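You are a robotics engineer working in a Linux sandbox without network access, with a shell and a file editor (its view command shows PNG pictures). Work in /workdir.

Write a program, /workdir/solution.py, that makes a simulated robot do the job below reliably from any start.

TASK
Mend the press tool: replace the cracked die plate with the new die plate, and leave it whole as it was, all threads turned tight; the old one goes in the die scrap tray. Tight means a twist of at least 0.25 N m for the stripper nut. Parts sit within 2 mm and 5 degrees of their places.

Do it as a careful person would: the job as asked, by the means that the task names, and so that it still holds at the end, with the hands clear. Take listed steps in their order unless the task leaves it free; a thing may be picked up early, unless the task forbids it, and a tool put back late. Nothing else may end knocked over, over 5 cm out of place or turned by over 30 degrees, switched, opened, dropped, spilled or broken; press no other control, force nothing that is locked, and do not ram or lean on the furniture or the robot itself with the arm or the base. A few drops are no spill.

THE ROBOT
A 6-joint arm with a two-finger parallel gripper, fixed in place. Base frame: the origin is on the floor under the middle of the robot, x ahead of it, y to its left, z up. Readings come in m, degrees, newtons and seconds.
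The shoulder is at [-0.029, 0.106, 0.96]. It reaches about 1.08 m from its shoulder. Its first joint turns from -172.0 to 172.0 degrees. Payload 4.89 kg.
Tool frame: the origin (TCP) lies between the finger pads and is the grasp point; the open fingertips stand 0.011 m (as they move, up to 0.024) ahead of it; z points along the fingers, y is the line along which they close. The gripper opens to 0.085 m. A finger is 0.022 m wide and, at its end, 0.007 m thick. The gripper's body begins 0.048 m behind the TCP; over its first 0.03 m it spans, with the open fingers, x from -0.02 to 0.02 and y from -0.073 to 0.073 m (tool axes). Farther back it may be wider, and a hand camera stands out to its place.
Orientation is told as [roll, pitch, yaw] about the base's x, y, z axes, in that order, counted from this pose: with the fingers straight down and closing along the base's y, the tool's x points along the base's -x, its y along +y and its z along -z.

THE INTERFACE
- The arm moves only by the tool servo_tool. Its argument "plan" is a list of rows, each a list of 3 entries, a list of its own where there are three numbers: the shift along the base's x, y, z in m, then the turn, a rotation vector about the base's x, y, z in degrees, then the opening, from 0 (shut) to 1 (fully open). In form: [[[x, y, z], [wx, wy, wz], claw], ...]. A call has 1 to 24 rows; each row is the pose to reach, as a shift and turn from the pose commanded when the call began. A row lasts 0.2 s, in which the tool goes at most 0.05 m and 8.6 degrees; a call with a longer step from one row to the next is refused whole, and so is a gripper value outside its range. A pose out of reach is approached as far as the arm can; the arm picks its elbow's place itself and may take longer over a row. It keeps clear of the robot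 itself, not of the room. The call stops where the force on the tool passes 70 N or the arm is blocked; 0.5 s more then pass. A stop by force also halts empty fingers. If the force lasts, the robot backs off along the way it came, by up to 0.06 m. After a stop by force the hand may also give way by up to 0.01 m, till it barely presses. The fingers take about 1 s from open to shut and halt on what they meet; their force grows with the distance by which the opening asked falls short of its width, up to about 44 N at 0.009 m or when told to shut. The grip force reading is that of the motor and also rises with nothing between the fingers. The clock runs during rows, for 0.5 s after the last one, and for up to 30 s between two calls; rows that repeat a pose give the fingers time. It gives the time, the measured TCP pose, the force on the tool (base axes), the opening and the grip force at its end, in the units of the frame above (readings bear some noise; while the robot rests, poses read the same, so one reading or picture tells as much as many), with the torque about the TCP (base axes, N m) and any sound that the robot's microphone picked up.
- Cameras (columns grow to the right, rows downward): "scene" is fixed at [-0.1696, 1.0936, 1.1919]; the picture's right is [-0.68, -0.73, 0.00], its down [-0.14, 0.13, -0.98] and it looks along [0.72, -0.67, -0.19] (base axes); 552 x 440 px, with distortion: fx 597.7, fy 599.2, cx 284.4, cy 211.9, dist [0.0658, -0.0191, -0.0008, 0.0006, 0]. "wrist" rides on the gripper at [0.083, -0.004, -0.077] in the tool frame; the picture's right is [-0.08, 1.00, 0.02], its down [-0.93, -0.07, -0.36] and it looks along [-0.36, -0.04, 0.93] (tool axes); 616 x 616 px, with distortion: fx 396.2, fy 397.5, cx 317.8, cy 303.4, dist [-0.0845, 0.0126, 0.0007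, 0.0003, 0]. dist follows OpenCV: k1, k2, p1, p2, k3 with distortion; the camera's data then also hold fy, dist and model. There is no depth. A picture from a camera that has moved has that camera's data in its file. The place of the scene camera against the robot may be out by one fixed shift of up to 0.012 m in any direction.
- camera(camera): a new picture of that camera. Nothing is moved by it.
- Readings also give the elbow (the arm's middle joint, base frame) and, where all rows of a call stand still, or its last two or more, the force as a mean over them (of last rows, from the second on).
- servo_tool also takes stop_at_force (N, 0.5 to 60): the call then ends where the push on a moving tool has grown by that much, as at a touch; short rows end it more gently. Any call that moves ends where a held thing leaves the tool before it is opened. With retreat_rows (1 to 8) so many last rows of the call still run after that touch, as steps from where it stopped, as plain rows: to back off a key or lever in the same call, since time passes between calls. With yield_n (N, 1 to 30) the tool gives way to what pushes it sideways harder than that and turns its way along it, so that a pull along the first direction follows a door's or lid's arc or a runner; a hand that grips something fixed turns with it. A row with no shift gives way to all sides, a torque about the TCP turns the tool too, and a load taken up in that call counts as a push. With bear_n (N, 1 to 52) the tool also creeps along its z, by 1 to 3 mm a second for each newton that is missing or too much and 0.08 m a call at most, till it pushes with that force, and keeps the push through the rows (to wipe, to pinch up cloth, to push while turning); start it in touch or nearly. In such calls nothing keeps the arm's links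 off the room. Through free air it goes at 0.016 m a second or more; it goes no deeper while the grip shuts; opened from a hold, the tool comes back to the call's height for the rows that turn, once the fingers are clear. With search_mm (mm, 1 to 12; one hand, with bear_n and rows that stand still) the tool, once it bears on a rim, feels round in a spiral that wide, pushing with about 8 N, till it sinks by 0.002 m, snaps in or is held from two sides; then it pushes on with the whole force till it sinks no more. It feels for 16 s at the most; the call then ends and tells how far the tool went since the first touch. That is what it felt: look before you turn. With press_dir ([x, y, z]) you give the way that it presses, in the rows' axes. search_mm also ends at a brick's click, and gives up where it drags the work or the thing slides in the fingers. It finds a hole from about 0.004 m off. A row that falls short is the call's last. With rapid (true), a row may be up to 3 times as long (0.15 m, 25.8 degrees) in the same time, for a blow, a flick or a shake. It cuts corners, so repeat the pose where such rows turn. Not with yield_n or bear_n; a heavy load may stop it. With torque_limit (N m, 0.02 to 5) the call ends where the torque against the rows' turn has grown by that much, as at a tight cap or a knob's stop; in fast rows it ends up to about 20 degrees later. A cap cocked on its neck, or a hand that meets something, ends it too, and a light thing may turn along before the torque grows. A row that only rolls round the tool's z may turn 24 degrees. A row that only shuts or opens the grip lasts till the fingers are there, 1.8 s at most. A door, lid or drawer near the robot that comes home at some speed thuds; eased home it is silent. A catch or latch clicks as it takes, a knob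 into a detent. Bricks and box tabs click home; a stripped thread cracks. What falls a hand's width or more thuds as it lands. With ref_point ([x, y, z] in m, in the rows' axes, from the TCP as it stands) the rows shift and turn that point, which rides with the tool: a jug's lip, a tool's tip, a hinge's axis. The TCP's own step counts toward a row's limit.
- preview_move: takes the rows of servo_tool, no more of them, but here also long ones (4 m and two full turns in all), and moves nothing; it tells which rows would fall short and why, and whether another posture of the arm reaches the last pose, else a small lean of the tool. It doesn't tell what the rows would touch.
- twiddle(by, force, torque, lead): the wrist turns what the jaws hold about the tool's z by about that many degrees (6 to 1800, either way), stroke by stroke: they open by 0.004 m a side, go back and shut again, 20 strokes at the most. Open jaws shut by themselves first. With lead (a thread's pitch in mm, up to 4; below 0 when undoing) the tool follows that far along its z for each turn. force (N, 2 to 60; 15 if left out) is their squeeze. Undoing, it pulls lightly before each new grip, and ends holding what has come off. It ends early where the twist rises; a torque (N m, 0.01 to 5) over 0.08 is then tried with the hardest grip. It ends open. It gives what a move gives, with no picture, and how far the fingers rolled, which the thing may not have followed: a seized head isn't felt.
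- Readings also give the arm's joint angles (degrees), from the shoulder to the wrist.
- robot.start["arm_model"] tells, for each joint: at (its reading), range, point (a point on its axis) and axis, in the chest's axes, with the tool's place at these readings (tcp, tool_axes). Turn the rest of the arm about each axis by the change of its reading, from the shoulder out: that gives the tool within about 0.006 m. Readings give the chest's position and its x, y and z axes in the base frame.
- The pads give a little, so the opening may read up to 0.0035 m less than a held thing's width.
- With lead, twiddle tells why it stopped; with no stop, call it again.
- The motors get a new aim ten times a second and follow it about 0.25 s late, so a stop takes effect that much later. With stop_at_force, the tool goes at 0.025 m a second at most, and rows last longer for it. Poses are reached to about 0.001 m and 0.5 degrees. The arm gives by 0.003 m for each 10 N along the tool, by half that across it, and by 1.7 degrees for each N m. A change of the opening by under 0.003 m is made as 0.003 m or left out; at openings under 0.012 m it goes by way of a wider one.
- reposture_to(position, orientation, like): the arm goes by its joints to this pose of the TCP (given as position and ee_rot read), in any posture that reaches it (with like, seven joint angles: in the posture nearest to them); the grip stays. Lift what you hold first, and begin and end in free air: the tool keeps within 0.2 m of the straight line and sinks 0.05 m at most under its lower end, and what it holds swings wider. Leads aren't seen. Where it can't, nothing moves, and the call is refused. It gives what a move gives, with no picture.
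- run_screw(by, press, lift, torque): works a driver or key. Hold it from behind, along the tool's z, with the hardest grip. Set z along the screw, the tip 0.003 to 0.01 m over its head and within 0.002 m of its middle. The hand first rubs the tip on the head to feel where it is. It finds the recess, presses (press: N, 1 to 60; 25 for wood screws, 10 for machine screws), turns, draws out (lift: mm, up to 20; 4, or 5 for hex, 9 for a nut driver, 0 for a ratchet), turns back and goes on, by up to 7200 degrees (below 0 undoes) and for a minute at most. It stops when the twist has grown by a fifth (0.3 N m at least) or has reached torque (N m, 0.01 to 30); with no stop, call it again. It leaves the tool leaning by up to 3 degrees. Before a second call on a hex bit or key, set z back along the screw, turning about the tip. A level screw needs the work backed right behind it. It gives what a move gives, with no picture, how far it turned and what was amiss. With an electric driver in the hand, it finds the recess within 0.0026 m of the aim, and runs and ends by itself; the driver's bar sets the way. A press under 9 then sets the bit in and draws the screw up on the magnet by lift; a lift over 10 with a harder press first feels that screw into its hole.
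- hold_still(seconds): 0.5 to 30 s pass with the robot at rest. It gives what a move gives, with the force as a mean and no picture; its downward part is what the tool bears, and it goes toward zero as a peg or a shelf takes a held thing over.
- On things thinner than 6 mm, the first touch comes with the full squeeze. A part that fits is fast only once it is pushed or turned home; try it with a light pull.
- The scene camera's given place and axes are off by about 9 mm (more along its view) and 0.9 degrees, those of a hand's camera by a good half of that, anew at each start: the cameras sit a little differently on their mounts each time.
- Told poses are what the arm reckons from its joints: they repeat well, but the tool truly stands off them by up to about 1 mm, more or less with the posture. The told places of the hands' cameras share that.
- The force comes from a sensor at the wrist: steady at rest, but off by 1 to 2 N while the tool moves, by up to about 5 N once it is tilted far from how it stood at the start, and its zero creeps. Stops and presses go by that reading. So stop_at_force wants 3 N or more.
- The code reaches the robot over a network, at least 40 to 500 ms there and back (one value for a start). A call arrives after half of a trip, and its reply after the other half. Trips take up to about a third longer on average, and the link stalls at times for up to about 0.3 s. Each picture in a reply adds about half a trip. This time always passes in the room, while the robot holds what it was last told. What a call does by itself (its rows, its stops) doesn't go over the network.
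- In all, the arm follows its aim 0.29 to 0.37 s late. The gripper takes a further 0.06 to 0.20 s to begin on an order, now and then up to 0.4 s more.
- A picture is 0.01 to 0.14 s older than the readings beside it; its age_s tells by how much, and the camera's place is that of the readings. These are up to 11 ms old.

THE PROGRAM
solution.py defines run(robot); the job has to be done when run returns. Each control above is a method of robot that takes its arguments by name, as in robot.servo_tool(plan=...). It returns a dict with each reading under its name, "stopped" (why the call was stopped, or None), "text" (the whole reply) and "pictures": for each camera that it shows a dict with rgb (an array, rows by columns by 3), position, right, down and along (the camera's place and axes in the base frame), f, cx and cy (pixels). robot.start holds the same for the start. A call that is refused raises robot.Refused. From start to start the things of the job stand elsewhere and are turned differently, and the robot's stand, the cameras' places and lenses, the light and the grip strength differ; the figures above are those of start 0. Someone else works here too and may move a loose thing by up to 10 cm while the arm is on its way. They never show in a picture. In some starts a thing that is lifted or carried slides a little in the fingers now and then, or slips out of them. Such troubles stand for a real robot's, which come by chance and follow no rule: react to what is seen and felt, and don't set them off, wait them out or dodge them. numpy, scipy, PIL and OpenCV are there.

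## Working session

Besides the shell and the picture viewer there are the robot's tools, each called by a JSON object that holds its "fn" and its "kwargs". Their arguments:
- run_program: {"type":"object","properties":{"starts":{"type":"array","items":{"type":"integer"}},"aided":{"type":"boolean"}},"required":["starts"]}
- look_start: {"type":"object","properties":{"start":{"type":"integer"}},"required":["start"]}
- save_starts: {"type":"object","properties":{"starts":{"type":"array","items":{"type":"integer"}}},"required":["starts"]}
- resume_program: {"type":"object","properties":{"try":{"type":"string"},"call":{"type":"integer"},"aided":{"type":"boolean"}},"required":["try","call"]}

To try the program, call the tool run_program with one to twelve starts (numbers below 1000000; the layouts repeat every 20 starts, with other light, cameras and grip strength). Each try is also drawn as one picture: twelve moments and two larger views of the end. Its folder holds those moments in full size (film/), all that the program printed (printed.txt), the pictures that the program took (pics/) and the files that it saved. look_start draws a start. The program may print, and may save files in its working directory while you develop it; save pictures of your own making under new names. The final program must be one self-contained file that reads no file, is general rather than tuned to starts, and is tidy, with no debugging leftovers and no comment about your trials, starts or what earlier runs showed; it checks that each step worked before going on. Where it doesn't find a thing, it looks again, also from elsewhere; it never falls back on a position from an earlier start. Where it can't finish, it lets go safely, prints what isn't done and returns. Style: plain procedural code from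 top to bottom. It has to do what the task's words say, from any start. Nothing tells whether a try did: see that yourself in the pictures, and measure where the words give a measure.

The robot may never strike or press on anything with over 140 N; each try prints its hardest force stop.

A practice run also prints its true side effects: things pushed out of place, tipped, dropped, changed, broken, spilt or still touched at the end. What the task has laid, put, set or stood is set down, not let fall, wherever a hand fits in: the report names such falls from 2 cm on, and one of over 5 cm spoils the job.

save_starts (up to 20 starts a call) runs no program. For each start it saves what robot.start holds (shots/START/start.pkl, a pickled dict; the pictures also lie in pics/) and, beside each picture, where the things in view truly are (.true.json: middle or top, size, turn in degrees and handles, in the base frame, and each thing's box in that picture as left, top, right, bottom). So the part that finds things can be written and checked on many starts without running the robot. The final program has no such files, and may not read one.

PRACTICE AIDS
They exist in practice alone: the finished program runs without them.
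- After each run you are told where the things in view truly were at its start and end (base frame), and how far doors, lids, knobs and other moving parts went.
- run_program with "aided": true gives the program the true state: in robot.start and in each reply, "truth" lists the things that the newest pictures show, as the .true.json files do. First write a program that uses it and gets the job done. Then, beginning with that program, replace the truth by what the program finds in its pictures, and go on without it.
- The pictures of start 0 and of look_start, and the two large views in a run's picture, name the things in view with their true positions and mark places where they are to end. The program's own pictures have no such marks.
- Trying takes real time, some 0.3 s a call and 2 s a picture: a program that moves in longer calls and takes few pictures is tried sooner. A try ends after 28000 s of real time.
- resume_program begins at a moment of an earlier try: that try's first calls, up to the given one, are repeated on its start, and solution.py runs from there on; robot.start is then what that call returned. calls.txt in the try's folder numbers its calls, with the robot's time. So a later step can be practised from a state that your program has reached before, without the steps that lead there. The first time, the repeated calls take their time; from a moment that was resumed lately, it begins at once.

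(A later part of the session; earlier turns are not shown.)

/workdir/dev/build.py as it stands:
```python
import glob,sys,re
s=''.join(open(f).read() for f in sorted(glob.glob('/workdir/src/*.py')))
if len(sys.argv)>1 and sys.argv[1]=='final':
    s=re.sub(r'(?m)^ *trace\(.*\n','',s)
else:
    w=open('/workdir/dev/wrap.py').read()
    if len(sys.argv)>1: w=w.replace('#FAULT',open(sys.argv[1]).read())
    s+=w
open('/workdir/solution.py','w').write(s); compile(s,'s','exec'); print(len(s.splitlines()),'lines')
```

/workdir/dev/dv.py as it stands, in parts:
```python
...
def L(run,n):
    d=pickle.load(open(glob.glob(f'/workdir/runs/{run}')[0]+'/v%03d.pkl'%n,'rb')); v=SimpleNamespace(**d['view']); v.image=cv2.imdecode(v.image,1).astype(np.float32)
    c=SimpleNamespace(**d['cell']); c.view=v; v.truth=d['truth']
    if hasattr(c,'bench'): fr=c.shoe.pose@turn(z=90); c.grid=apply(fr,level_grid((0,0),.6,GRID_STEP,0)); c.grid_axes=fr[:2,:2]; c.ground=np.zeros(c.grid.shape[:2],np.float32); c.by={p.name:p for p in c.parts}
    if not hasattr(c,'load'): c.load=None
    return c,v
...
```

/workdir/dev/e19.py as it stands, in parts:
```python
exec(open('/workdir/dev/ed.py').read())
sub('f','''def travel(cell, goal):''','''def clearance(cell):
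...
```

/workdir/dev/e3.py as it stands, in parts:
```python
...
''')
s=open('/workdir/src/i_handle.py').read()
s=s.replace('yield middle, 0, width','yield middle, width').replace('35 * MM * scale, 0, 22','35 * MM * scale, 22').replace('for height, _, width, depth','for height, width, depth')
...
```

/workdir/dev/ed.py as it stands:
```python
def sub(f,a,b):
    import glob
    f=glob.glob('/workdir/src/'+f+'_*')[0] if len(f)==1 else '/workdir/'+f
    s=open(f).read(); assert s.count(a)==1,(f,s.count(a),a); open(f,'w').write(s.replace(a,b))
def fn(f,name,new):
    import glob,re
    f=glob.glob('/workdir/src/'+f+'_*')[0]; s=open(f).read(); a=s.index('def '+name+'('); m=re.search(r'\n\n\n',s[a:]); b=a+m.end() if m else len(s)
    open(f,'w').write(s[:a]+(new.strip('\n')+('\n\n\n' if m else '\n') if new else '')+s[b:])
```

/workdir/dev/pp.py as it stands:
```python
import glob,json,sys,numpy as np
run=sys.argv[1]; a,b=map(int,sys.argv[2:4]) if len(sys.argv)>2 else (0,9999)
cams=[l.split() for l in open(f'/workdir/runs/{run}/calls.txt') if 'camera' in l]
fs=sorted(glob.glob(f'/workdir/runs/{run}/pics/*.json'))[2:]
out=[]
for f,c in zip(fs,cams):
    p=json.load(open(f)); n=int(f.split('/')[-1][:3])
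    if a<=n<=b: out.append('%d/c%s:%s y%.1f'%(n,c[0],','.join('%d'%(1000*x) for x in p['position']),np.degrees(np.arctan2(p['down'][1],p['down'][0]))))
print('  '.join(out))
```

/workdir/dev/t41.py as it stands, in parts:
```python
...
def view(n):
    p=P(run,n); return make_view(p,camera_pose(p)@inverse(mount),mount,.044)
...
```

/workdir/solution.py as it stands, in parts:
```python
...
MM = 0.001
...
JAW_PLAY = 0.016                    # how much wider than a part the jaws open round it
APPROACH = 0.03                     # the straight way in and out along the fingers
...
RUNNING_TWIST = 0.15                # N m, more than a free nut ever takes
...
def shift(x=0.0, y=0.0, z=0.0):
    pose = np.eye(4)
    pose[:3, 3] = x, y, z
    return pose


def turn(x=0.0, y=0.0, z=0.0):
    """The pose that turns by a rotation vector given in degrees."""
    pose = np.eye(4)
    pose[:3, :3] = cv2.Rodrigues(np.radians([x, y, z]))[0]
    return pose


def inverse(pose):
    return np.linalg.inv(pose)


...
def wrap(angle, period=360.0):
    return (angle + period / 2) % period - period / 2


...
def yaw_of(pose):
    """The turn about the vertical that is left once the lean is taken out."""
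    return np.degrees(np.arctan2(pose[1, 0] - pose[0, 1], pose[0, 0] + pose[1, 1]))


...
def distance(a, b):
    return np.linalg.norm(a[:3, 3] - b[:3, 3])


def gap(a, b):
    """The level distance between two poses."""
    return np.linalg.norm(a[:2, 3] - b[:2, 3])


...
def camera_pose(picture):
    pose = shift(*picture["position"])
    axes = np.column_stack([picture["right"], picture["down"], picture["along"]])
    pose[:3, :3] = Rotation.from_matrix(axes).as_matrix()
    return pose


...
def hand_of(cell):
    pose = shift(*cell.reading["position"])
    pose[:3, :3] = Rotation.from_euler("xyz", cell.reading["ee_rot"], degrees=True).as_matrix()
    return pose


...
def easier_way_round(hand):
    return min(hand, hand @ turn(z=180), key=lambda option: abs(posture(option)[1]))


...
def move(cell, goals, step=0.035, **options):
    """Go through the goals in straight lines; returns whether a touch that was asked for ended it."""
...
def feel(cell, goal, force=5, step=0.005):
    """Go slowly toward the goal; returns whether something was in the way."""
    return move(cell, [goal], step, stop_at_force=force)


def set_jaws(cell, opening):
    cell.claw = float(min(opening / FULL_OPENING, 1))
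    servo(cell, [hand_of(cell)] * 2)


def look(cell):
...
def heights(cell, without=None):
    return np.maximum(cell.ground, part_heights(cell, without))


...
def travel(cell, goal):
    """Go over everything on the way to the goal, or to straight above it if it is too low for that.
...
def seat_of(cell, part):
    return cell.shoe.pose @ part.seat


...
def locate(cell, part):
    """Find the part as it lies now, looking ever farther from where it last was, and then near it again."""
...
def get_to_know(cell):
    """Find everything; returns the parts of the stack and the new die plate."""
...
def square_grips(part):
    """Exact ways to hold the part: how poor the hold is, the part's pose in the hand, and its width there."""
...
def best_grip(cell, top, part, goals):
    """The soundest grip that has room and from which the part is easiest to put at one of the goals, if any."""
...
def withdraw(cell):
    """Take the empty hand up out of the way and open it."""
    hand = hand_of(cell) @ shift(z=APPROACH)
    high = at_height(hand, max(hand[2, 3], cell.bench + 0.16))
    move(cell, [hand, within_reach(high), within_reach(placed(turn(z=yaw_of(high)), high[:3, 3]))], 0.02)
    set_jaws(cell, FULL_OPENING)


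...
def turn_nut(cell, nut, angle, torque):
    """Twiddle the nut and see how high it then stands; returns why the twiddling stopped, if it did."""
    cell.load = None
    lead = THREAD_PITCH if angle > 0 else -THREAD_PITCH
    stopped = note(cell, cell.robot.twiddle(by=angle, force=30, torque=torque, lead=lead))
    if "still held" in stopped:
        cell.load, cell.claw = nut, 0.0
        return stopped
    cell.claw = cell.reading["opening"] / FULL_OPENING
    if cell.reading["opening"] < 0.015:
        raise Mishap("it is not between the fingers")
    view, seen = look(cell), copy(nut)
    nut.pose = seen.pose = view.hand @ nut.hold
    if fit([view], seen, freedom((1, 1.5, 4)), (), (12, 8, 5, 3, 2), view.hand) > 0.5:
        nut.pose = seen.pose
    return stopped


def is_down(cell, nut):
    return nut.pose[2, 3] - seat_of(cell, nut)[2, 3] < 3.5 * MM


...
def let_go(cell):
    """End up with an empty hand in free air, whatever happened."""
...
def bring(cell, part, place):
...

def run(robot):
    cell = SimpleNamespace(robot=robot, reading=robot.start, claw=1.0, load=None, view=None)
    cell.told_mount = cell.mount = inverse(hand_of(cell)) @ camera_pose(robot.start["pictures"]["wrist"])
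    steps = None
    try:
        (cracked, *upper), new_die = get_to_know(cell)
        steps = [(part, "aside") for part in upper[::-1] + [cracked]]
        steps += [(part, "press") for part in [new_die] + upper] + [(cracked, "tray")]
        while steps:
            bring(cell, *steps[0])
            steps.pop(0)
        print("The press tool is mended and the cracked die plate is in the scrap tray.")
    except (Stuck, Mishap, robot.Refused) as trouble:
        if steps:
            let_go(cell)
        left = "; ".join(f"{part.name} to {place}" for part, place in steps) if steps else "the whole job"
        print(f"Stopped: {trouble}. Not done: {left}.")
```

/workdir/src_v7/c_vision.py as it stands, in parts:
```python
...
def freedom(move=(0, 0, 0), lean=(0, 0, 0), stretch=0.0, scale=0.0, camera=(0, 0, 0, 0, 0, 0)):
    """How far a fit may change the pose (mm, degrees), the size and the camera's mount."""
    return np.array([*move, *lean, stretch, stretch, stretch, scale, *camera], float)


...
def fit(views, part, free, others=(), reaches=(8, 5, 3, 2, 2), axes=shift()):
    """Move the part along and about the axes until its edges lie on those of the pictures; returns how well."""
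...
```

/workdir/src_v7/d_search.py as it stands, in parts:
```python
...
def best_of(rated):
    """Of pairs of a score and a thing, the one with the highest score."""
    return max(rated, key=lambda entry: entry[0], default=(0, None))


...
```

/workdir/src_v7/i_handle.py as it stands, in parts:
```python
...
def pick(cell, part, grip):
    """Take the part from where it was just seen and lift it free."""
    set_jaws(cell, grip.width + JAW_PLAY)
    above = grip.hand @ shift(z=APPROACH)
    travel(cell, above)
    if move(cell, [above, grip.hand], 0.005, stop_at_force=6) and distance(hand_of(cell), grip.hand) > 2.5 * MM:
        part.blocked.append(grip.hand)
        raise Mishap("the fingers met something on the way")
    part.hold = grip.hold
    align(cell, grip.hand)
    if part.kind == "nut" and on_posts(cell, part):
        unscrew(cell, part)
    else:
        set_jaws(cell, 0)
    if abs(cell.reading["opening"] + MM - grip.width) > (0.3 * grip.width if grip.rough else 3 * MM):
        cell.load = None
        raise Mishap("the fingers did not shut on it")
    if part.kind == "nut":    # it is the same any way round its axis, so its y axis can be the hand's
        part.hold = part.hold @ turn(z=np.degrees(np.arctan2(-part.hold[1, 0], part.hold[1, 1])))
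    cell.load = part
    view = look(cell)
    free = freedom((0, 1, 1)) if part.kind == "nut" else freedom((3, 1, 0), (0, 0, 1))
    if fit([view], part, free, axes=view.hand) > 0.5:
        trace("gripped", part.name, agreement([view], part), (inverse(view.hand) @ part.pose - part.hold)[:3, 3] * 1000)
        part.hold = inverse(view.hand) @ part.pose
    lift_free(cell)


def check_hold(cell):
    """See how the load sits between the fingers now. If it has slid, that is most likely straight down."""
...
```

View /workdir/dev/m.png

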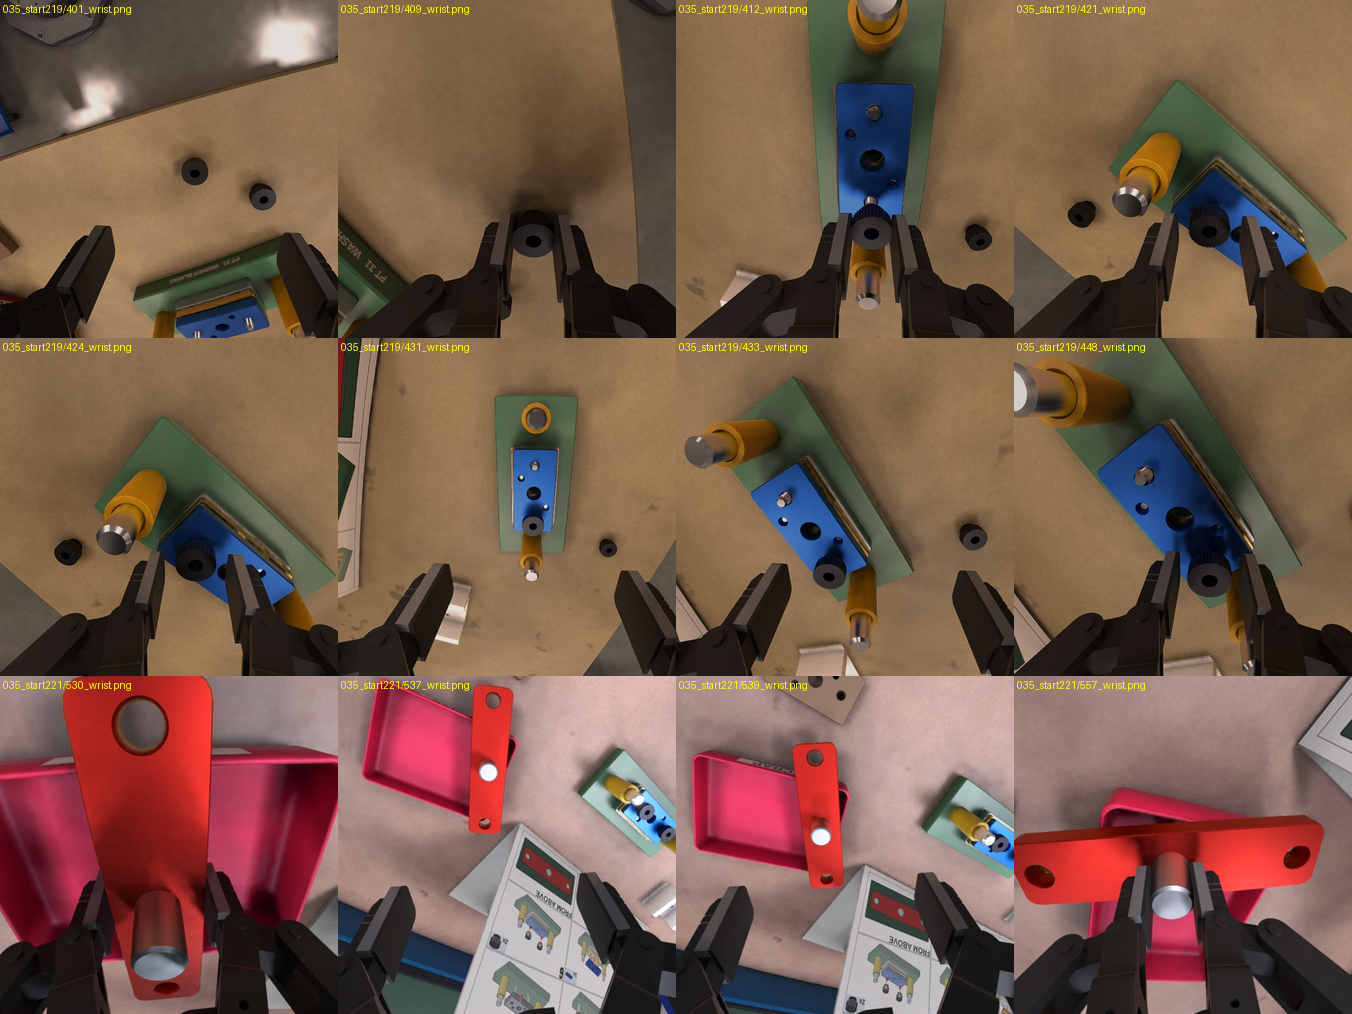

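```bash
cd /workdir && cat > dev/e20.py <<'E'
exec(open('/workdir/dev/ed.py').read())
sub('i','''        nut.pose = seen.pose
    return stopped
''','''        nut.pose = seen.pose
    creep = (view.hand @ nut.hold)[2, 3] - max(nut.pose[2, 3], seat_of(cell, nut)[2, 3])
    if creep > 3 * MM:    # the fingers have slid up on it
        move(cell, [shift(z=-creep) @ hand_of(cell)])
    return stopped
''')
sub('j','''def run(robot):''','''def straighten(cell, stripper, heading):
    """If the twist on a nut has turned the press on the bench, take it by the stripper plate and turn it back."""
    _, hold, width = next(square_grips(stripper))
    for _ in range(3):
        askew = wrap(yaw_of(cell.shoe.pose) - heading)
        if abs(askew) < 4:
            return
        print(f"The press tool stands {abs(askew):.0f} degrees askew; turning it back.")
        hand = easier_way_round(seat_of(cell, stripper) @ inverse(hold))
        with suppress(Mishap, cell.robot.Refused):
            set_jaws(cell, width + JAW_PLAY)
            travel(cell, hand @ shift(z=APPROACH))
            feel(cell, hand, 6)
            if distance(hand_of(cell), hand) < 2.5 * MM:
                set_jaws(cell, 0)
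                move(cell, [hand @ turn(z=-askew)], torque_limit=1.5)
        let_go(cell)
        locate(cell, cell.shoe)


def run(robot):''')
sub('j','''        (cracked, *upper), new_die = get_to_know(cell)
        steps = [(part, "aside") for part in upper[::-1] + [cracked]]
        steps += [(part, "press") for part in [new_die] + upper] + [(cracked, "tray")]
        while steps:
            bring(cell, *steps[0])
            steps.pop(0)
''','''        stack, new_die = get_to_know(cell)
        cracked, stripper, heading = stack[0], stack[2], yaw_of(cell.shoe.pose)
        steps = [(part, "aside") for part in reversed(stack)]
        steps += [(part, "press") for part in [new_die] + stack[1:]] + [(cracked, "tray")]
        while steps:
            bring(cell, *steps[0])
            part, _ = steps.pop(0)
            if part.kind == "nut":
                straighten(cell, stripper, heading)
''')
E
python dev/e20.py; python dev/lint.py | grep -v unused; python dev/build.py final
cat >> solution.py <<'E'


def run(robot):
    cell = SimpleNamespace(robot=robot, reading=robot.start, claw=1.0, load=None, view=None)
    cell.told_mount = cell.mount = inverse(hand_of(cell)) @ camera_pose(robot.start["pictures"]["wrist"])
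    stack, new_die = get_to_know(cell)
    heading = yaw_of(cell.shoe.pose); home = cell.shoe.pose
    bring(cell, stack[-1], "aside")
    for h in (heading - 20, heading):
        straighten(cell, stack[2], h)
        print('now', round(wrap(yaw_of(cell.shoe.pose) - heading), 1), round(1000 * gap(home, cell.shoe.pose), 1))
    nut = stack[3]
    grip = best_grip(cell, heights(cell, nut), nut, [nut.pose]); nut.hold = grip.hold
    set_jaws(cell, grip.width + JAW_PLAY); travel(cell, grip.hand @ shift(z=APPROACH)); feel(cell, grip.hand @ shift(z=.008), 6)
    for _ in range(2):
        s = turn_nut(cell, nut, 30, RUNNING_TWIST)
        print('hand over grip', round(1000 * (hand_of(cell)[2, 3] - grip.hand[2, 3]), 1), is_down(cell, nut))
    withdraw(cell)
E
```

```text
1680 lines
```

{"fn": "run_program", "kwargs": {"starts": [217,215,204], "aided": true}}

```text
start 217: the program ran to its end; ended at 198 s after 83 calls; force stops 0; side effects: none; picture: runs/036_start217/film.png
truly, at the start (base frame, m): new die plate middle [0.671, 0.046, 0.748], turned 178.0 degrees; strip guide plate middle [0.78, 0.444, 0.779], turned -98.0 degrees; stripper plate middle [0.78, 0.444, 0.787], turned -98.0 degrees; stop collar middle [0.79, 0.515, 0.787], turned -98.0 degrees; stop collar middle [0.769, 0.373, 0.787], turned -98.0 degrees; punch bolster middle [0.78, 0.444, 0.822], turned -98.0 degrees; stripper nut middle [0.784, 0.472, 0.8], turned -98.0 degrees; stripper nut middle [0.776, 0.415, 0.8], turned -98.0 degrees; cracked die plate middle [0.78, 0.444, 0.769], turned -98.0 degrees; die scrap tray top [0.627, 0.357, 0.746], turned 90.0 degrees; die scrap tray middle [0.627, 0.357, 0.759], turned 90.0 degrees
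truly, at the end (base frame, m): new die plate middle [0.671, 0.046, 0.748], turned 178.0 degrees; strip guide plate middle [0.78, 0.443, 0.779], turned -99.0 degrees; stripper plate middle [0.78, 0.443, 0.787], turned -99.0 degrees; stop collar middle [0.792, 0.514, 0.787], turned -99.0 degrees; stop collar middle [0.768, 0.372, 0.787], turned -99.0 degrees; punch bolster middle [0.627, 0.356, 0.786], turned -179.0 degrees; stripper nut middle [0.784, 0.471, 0.8], turned -103.0 degrees; stripper nut middle [0.775, 0.414, 0.8], turned -99.0 degrees; cracked die plate middle [0.78, 0.443, 0.769], turned -99.0 degrees; die scrap tray top [0.627, 0.357, 0.746], turned 90.0 degrees; die shoe middle [0.78, 0.443, 0.787], turned -99.0 degrees; die scrap tray middle [0.627, 0.357, 0.759], turned 90.0 degrees; leaflet middle [1.11, 0.342, 0.881], turned -94.0 degrees
The press tool stands 20 degrees askew; turning it back.
now -18.9 0.7
The press tool stands 19 degrees askew; turning it back.
now -1.2 1.1
hand over grip 7.6 False
hand over grip 7.9 False

start 215: the program ran to its end; ended at 255 s after 121 calls; force stops 0; side effects: none; picture: runs/036_start215/film.png
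truly, at the start (base frame, m): new die plate middle [0.683, 0.281, 0.738], turned -40.0 degrees; strip guide plate middle [0.804, 0.446, 0.773], turned -78.0 degrees; stripper plate middle [0.804, 0.446, 0.782], turned -78.0 degrees; stop collar middle [0.787, 0.527, 0.782], turned -78.0 degrees; stop collar middle [0.821, 0.365, 0.782], turned -78.0 degrees; punch bolster middle [0.804, 0.446, 0.823], turned -78.0 degrees; stripper nut middle [0.797, 0.478, 0.797], turned -78.0 degrees; stripper nut middle [0.811, 0.414, 0.797], turned -78.0 degrees; cracked die plate middle [0.804, 0.446, 0.761], turned -78.0 degrees; die scrap tray top [0.845, 0.149, 0.734], turned -84.0 degrees
truly, at the end (base frame, m): new die plate middle [0.683, 0.281, 0.738], turned -40.0 degrees; strip guide plate middle [0.808, 0.445, 0.773], turned -86.0 degrees; stripper plate middle [0.808, 0.445, 0.782], turned -86.0 degrees; stop collar middle [0.802, 0.528, 0.782], turned -86.0 degrees; stop collar middle [0.814, 0.363, 0.782], turned -86.0 degrees; punch bolster middle [0.846, 0.149, 0.774], turned -174.0 degrees; stripper nut middle [0.806, 0.478, 0.797], turned -96.0 degrees; stripper nut middle [0.81, 0.413, 0.797], turned -86.0 degrees; cracked die plate middle [0.808, 0.445, 0.761], turned -86.0 degrees; die scrap tray top [0.845, 0.149, 0.734], turned -84.0 degrees; die shoe middle [0.808, 0.445, 0.782], turned -86.0 degrees; leaflet middle [1.061, 0.486, 0.87], turned -86.0 degrees; die scrap tray middle [0.845, 0.149, 0.747], turned -84.0 degrees
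The press tool stands 20 degrees askew; turning it back.
The press tool stands 14 degrees askew; turning it back.
The press tool stands 12 degrees askew; turning it back.
now -8.4 3.3
The press tool stands 8 degrees askew; turning it back.
The press tool stands 8 degrees askew; turning it back.
The press tool stands 8 degrees askew; turning it back.
now -7.8 3.9
hand over grip 8.2 False
hand over grip 8.2 False

start 204: the program ran to its end; ended at 195 s after 84 calls; force stops 0; side effects: none; picture: runs/036_start204/film.png
truly, at the start (base frame, m): new die plate middle [0.584, -0.229, 0.744], turned 62.0 degrees; strip guide plate middle [0.77, 0.1, 0.775], turned -85.0 degrees; stripper plate middle [0.77, 0.1, 0.783], turned -85.0 degrees; stop collar middle [0.763, 0.173, 0.783], turned -85.0 degrees; stop collar middle [0.777, 0.027, 0.783], turned -85.0 degrees; punch bolster middle [0.77, 0.1, 0.819], turned -85.0 degrees; stripper nut middle [0.767, 0.129, 0.796], turned -85.0 degrees; stripper nut middle [0.773, 0.071, 0.796], turned -85.0 degrees; cracked die plate middle [0.77, 0.1, 0.764], turned -85.0 degrees; die scrap tray top [0.723, -0.149, 0.741], turned -83.0 degrees
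truly, at the end (base frame, m): new die plate middle [0.584, -0.229, 0.744], turned 62.0 degrees; strip guide plate middle [0.77, 0.1, 0.775], turned -87.0 degrees; stripper plate middle [0.77, 0.1, 0.783], turned -87.0 degrees; stop collar middle [0.766, 0.173, 0.783], turned -87.0 degrees; stop collar middle [0.774, 0.027, 0.783], turned -87.0 degrees; punch bolster middle [0.724, -0.15, 0.777], turned 7.0 degrees; stripper nut middle [0.768, 0.129, 0.796], turned -90.0 degrees; stripper nut middle [0.771, 0.071, 0.796], turned -87.0 degrees; cracked die plate middle [0.77, 0.1, 0.764], turned -87.0 degrees; die scrap tray top [0.723, -0.149, 0.741], turned -83.0 degrees; die shoe middle [0.77, 0.1, 0.783], turned -87.0 degrees; die scrap tray middle [0.723, -0.149, 0.754], turned -83.0 degrees; leaflet middle [1.094, 0.013, 0.862], turned -95.0 degrees
The press tool stands 20 degrees askew; turning it back.
now -17.0 0.4
The press tool stands 17 degrees askew; turning it back.
now -2.5 0.5
hand over grip 8.4 False
hand over grip 8.6 False
```

```bash
cd /workdir && python dev/build.py final; grep -n "def turn_nut" -A24 src/i_handle.py; grep -h "twiddle\|turn_nut\|nut at" runs/031_start118/log.txt | head -8 | cut -c1-220; python dev/pp.py 036_start217 70 200;  python dev/pp.py 036_start215 115 200;  python dev/pp.py 036_start204 70 200; cat dev/tr.py
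```

```text
1680 lines
142:def turn_nut(cell, nut, angle, torque):
143-    """Twiddle the nut and see how high it then stands; returns why the twiddling stopped, if it did."""
144-    cell.load = None
145-    lead = THREAD_PITCH if angle > 0 else -THREAD_PITCH
146-    stopped = note(cell, cell.robot.twiddle(by=angle, force=30, torque=torque, lead=lead))
147-    if "still held" in stopped:
148-        cell.load, cell.claw = nut, 0.0
149-        return stopped
150-    cell.claw = cell.reading["opening"] / FULL_OPENING
151-    if cell.reading["opening"] < 0.015:
152-        raise Mishap("it is not between the fingers")
153-    view, seen = look(cell), copy(nut)
154-    nut.pose = seen.pose = view.hand @ nut.hold
155-    if fit([view], seen, freedom((1, 1.5, 4)), (), (12, 8, 5, 3, 2), view.hand) > 0.5:
156-        trace("nut on stud", view.n, agreement([view], seen), (seen.pose - seat_of(cell, nut))[:3, 3] * 1000, (nut.pose - seen.pose)[:3, 3] * 1000)
157-        nut.pose = seen.pose
158-    creep = (view.hand @ nut.hold)[2, 3] - max(nut.pose[2, 3], seat_of(cell, nut)[2, 3])
159-    if creep > 3 * MM:    # the fingers have slid up on it
160-        move(cell, [shift(z=-creep) @ hand_of(cell)])
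161-    return stopped
162-
163-
164-def is_down(cell, nut):
165-    return nut.pose[2, 3] - seat_of(cell, nut)[2, 3] < 3.5 * MM
166-
[59|152]   * twiddle {'by': -360, 'force': 30, 'torque': 0.15, 'lead': -1.25} [0.798, 0.4542, 0.8218] [0.1, -0.3, 104.4] F [0.0, -0.4, 0.2] M [0.07, -0.01, 0.02] o 0.035 the twist at the wrist rose to the torque asked fo
[61|158]   * twiddle {'by': -20, 'force': 30, 'torque': 1.5, 'lead': -1.25} [0.7979, 0.4542, 0.8219] [0.1, -0.3, 124.6] F [-0.6, 0.1, 0.8] M [-0.01, -0.1, 0.0] o 0.034   -20.0 
[63|193]   * twiddle {'by': -360, 'force': 30, 'torque': 0.15, 'lead': -1.25} [0.798, 0.4542, 0.8232] [0.5, -0.2, 124.5] F [-0.3, -0.6, -0.5] M [0.06, -0.02, 0.01] o 0.034   -360.0 
[65|227]   * twiddle {'by': -360, 'force': 30, 'torque': 0.15, 'lead': -1.25} [0.7982, 0.454, 0.8243] [0.9, -0.3, 124.2] F [0.0, -0.4, 0.2] M [0.07, 0.0, 0.02] o 0.034   -360.0 
[67|262]   * twiddle {'by': -360, 'force': 30, 'torque': 0.15, 'lead': -1.25} [0.7985, 0.4539, 0.8253] [0.8, -0.2, 124.3] F [-0.7, -0.8, -0.2] M [0.12, -0.1, 0.03] o 0.034   -360.0 
[69|296]   * twiddle {'by': -360, 'force': 30, 'torque': 0.15, 'lead': -1.25} [0.7982, 0.4541, 0.8267] [1.0, 0.0, 123.9] F [-0.4, -0.1, 0.4] M [0.03, -0.07, 0.02] o 0.034   -360.0 
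[141|478]   * twiddle {'by': -360, 'force': 30, 'torque': 0.15, 'lead': -1.25} [0.7853, 0.5124, 0.8219] [0.0, -0.1, 113.6] F [-0.7, -0.3, 0.6] M [0.05, -0.09, 0.02] o 0.034 the twist at the wrist rose to the torque asked
[143|484]   * twiddle {'by': -20, 'force': 30, 'torque': 1.5, 'lead': -1.25} [0.7854, 0.5123, 0.822] [0.0, -0.1, 133.6] F [-0.6, -0.4, 0.4] M [0.06, -0.09, 0.01] o 0.034   -20.0 
79/c60:763,368,1012 y84.2  81/c62:705,356,1011 y66.0  94/c72:740,377,1011 y65.9  96/c74:729,347,1012 y82.9  103/c79:765,396,908 y83.2  106/c81:765,396,908 y83.2
116/c92:817,370,996 y95.6  127/c102:817,369,995 y95.6  139/c112:819,369,996 y96.0  145/c117:806,401,902 y88.3  148/c119:805,401,902 y88.0
78/c59:755,181,1004 y-82.7  82/c62:719,13,1004 y80.7  94/c72:759,18,1004 y80.5  98/c75:720,176,1005 y-85.0  105/c80:756,209,903 y-84.5  108/c82:756,209,903 y-84.4
import pickle,sys,numpy as np
np.set_printoptions(precision=1,suppress=True,linewidth=200)
run=sys.argv[1]; names=sys.argv[4:] or ['nut','stripper plate']
for n in range(int(sys.argv[2]),int(sys.argv[3])+1):
    d=pickle.load(open(f'/workdir/runs/{run}/v%03d.pkl'%n,'rb')); h=d['view']['hand']
    print(n,'H',h[:3,3]*1000,round(np.degrees(np.arctan2(h[1,0],h[0,0]))),' | '.join('%s %s y%.0f t%.1f'%(t['name'][-9:],np.array(t['centre'])*1000,t['yaw'],t.get('tilt',-1)) for t in d['truth'] if any(k in t['name'] for k in names) and 'centre' in t))
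```

```bash
cd /workdir && cat > dev/t42.py <<'E'
exec(open('/workdir/dev/dv.py').read())
import re
res={o:[] for o in (0,4,8,11)}
for d in sorted(glob.glob('/workdir/runs/031_*')):
    run=d.split('/')[-1]
    for n in map(int,re.findall(r'nut on stud v?(\d+)',open(d+'/log.txt').read())):
        c,v=L(run,n); nut=min((p for p in c.parts if p.kind=='nut'),key=lambda p:gap(c.shoe.pose@p.seat,v.hand))
        true=min((t for t in v.truth if 'nut' in t['name'] and 'centre' in t),key=lambda t:np.linalg.norm(np.array(t['centre'][:2])-v.hand[:2,3]),default=None)
        if not true or np.linalg.norm(np.array(true['centre'][:2])-v.hand[:2,3])>.01: continue
        tz=true['centre'][2]-9*MM*nut.size[2]
        for off in res:
            expected=shift(z=off*MM)@v.hand@nut.hold; trials=[(0.5,expected)]
            for drop in (0,.004,.008):
                nut.pose=shift(z=-drop)@expected
                q=fit([v],nut,freedom((1,1.5,4)),(),(12,8,5,3,2),v.hand); trials.append((q-5*drop,nut.pose))
            q,p=best_of(trials); res[off].append(((p[2,3]-tz)*1000,q))
for o,r in res.items():
    r=np.array(r); print(o,len(r),'err pct',np.percentile(r[:,0],[0,2,25,50,75,98,100]),'q',np.percentile(r[:,1],[0,5,50]))
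E
python dev/t42.py
```

```text
0 190 err pct [-3.24 -3.01 -1.58 -1.04 -0.44  0.77  0.92] q [0.75 0.78 0.83]
4 190 err pct [-3.2  -2.89 -1.53 -1.01 -0.37  0.82  1.02] q [0.73 0.77 0.82]
8 190 err pct [-3.2  -2.89 -1.53 -1.01 -0.37  0.82  1.02] q [0.71 0.75 0.8 ]
11 190 err pct [-3.17 -2.64 -1.38 -0.77  0.67 13.59 13.83] q [0.5  0.5  0.78]
```

```bash
cd /workdir && sed -i 's/(0,.004,.008)/(0,.005,.01)/; s/^        for off in res:/        nut.pose=v.hand@nut.hold; fit([v],nut,freedom((1,1.5,4)),(),(12,8,5,3,2),v.hand); tz=nut.pose[2,3]\n        for off in res:/' dev/t42.py && python dev/t42.py
cat > dev/e21.py <<'E'
exec(open('/workdir/dev/ed.py').read())
s=open('/workdir/src/i_handle.py').read()
a=s.index('    view, seen = look(cell), copy(nut)\n'); b=s.index('    if creep > 3 * MM')
sub('i',s[a:b],'''    view = look(cell)
    expected = view.hand @ nut.hold
    trials = [(0.5, expected)]
    for drop in (0, 0.005, 0.01):
        nut.pose = shift(z=-drop) @ expected
        trials.append((fit([view], nut, freedom((1, 1.5, 4)), (), (12, 8, 5, 3, 2), view.hand) - 5 * drop, nut.pose))
    _, nut.pose = best_of(trials)
    creep = expected[2, 3] - max(nut.pose[2, 3], seat_of(cell, nut)[2, 3])
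''')
E
python dev/e21.py; python dev/lint.py | grep -v unused; python dev/build.py final; awk 'length>120' solution.py; tail -19 runs/036_start217/solution.py | sed '/for h in/,/print(.now/d' >> solution.py; tail -18 solution.py
```

```text
0 190 err pct [0. 0. 0. 0. 0. 0. 0.] q [0.75 0.78 0.83]
4 190 err pct [-0.07 -0.05 -0.03 -0.01  0.12  0.2   0.31] q [0.72 0.77 0.82]
8 190 err pct [-0.09 -0.08  0.05  0.08  0.1   0.16  0.24] q [0.69 0.75 0.8 ]
11 190 err pct [0.01 0.01 0.02 0.03 0.04 0.2  0.32] q [0.7  0.74 0.79]
1683 lines
        left = "; ".join(f"{part.name} to {place}" for part, place in steps) if steps else "the whole job"
        print(f"Stopped: {trouble}. Not done: {left}.")
        print(f"Stopped: {trouble}. Not done: {left}.")


def run(robot):
    cell = SimpleNamespace(robot=robot, reading=robot.start, claw=1.0, load=None, view=None)
    cell.told_mount = cell.mount = inverse(hand_of(cell)) @ camera_pose(robot.start["pictures"]["wrist"])
    stack, new_die = get_to_know(cell)
    heading = yaw_of(cell.shoe.pose); home = cell.shoe.pose
    bring(cell, stack[-1], "aside")
    nut = stack[3]
    grip = best_grip(cell, heights(cell, nut), nut, [nut.pose]); nut.hold = grip.hold
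    set_jaws(cell, grip.width + JAW_PLAY); travel(cell, grip.hand @ shift(z=APPROACH)); feel(cell, grip.hand @ shift(z=.008), 6)
    for _ in range(2):
        s = turn_nut(cell, nut, 30, RUNNING_TWIST)
        print('hand over grip', round(1000 * (hand_of(cell)[2, 3] - grip.hand[2, 3]), 1), is_down(cell, nut))
    withdraw(cell)
```

{"fn": "run_program", "kwargs": {"starts": [217,215], "aided": true}}

```text
start 217: the program ran to its end; ended at 156 s after 60 calls; force stops 0; side effects: none; picture: runs/037_start217/film.png
truly, at the start (base frame, m): new die plate middle [0.671, 0.046, 0.748], turned 178.0 degrees; strip guide plate middle [0.78, 0.444, 0.779], turned -98.0 degrees; stripper plate middle [0.78, 0.444, 0.787], turned -98.0 degrees; stop collar middle [0.79, 0.515, 0.787], turned -98.0 degrees; stop collar middle [0.769, 0.373, 0.787], turned -98.0 degrees; punch bolster middle [0.78, 0.444, 0.822], turned -98.0 degrees; stripper nut middle [0.784, 0.472, 0.8], turned -98.0 degrees; stripper nut middle [0.776, 0.415, 0.8], turned -98.0 degrees; cracked die plate middle [0.78, 0.444, 0.769], turned -98.0 degrees; die scrap tray top [0.627, 0.357, 0.746], turned 90.0 degrees; die scrap tray middle [0.627, 0.357, 0.759], turned 90.0 degrees
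truly, at the end (base frame, m): new die plate middle [0.671, 0.046, 0.748], turned 178.0 degrees; strip guide plate middle [0.779, 0.444, 0.779], turned -98.0 degrees; stripper plate middle [0.779, 0.444, 0.787], turned -98.0 degrees; stop collar middle [0.79, 0.515, 0.787], turned -98.0 degrees; stop collar middle [0.768, 0.373, 0.787], turned -98.0 degrees; punch bolster middle [0.627, 0.356, 0.786], turned -180.0 degrees; stripper nut middle [0.784, 0.472, 0.8], turned -102.0 degrees; stripper nut middle [0.775, 0.415, 0.8], turned -98.0 degrees; cracked die plate middle [0.779, 0.444, 0.769], turned -98.0 degrees; die scrap tray top [0.627, 0.357, 0.746], turned 90.0 degrees; die shoe middle [0.779, 0.444, 0.787], turned -98.0 degrees; die scrap tray middle [0.627, 0.357, 0.759], turned 90.0 degrees; leaflet middle [1.11, 0.342, 0.881], turned -94.0 degrees
hand over grip -0.1 True
hand over grip 0.0 True

start 215: the program ran to its end; ended at 151 s after 61 calls; force stops 0; side effects: none; picture: runs/037_start215/film.png
truly, at the start (base frame, m): new die plate middle [0.683, 0.281, 0.738], turned -40.0 degrees; strip guide plate middle [0.804, 0.446, 0.773], turned -78.0 degrees; stripper plate middle [0.804, 0.446, 0.782], turned -78.0 degrees; stop collar middle [0.787, 0.527, 0.782], turned -78.0 degrees; stop collar middle [0.821, 0.365, 0.782], turned -78.0 degrees; punch bolster middle [0.804, 0.446, 0.823], turned -78.0 degrees; stripper nut middle [0.797, 0.478, 0.797], turned -78.0 degrees; stripper nut middle [0.811, 0.414, 0.797], turned -78.0 degrees; cracked die plate middle [0.804, 0.446, 0.761], turned -78.0 degrees; die scrap tray top [0.845, 0.149, 0.734], turned -84.0 degrees
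truly, at the end (base frame, m): new die plate middle [0.683, 0.281, 0.738], turned -40.0 degrees; strip guide plate middle [0.804, 0.446, 0.773], turned -78.0 degrees; stripper plate middle [0.804, 0.446, 0.782], turned -78.0 degrees; stop collar middle [0.787, 0.527, 0.782], turned -78.0 degrees; stop collar middle [0.821, 0.365, 0.782], turned -78.0 degrees; punch bolster middle [0.845, 0.15, 0.774], turned -174.0 degrees; stripper nut middle [0.797, 0.478, 0.797], turned -88.0 degrees; stripper nut middle [0.811, 0.414, 0.797], turned -78.0 degrees; cracked die plate middle [0.804, 0.446, 0.761], turned -78.0 degrees; die scrap tray top [0.845, 0.149, 0.734], turned -84.0 degrees; die shoe middle [0.804, 0.446, 0.782], turned -78.0 degrees; leaflet middle [1.061, 0.486, 0.87], turned -86.0 degrees; die scrap tray middle [0.845, 0.149, 0.747], turned -84.0 degrees
hand over grip -0.3 True
hand over grip -0.2 True
```

```bash
cd /workdir && python dev/build.py final && grep -c "def run" solution.py; grep -n "trace\|truth" solution.py; rm -rf src_v8; cp -r src src_v8; cp solution.py dev/final_v8.py; tail -48 solution.py
```

```text
1683 lines
1
                return
        except (Mishap, cell.robot.Refused) as mishap:
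            print(f"The {part.name}: {mishap}.")
            let_go(cell)
            part.lost = True
    raise Stuck(f"the {part.name} went wrong too often")


def straighten(cell, stripper, heading):
    """If the twist on a nut has turned the press on the bench, take it by the stripper plate and turn it back."""
    _, hold, width = next(square_grips(stripper))
    for _ in range(3):
        askew = wrap(yaw_of(cell.shoe.pose) - heading)
        if abs(askew) < 4:
            return
        print(f"The press tool stands {abs(askew):.0f} degrees askew; turning it back.")
        hand = easier_way_round(seat_of(cell, stripper) @ inverse(hold))
        with suppress(Mishap, cell.robot.Refused):
            set_jaws(cell, width + JAW_PLAY)
            travel(cell, hand @ shift(z=APPROACH))
            feel(cell, hand, 6)
            if distance(hand_of(cell), hand) < 2.5 * MM:
                set_jaws(cell, 0)
                move(cell, [hand @ turn(z=-askew)], torque_limit=1.5)
        let_go(cell)
        locate(cell, cell.shoe)


def run(robot):
    cell = SimpleNamespace(robot=robot, reading=robot.start, claw=1.0, load=None, view=None)
    cell.told_mount = cell.mount = inverse(hand_of(cell)) @ camera_pose(robot.start["pictures"]["wrist"])
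    steps = None
    try:
        stack, new_die = get_to_know(cell)
        cracked, stripper, heading = stack[0], stack[2], yaw_of(cell.shoe.pose)
        steps = [(part, "aside") for part in reversed(stack)]
        steps += [(part, "press") for part in [new_die] + stack[1:]] + [(cracked, "tray")]
        while steps:
            bring(cell, *steps[0])
            part, _ = steps.pop(0)
            if part.kind == "nut":
                straighten(cell, stripper, heading)
        print("The press tool is mended and the cracked die plate is in the scrap tray.")
    except (Stuck, Mishap, robot.Refused) as trouble:
        if steps:
            let_go(cell)
        left = "; ".join(f"{part.name} to {place}" for part, place in steps) if steps else "the whole job"
        print(f"Stopped: {trouble}. Not done: {left}.")
```

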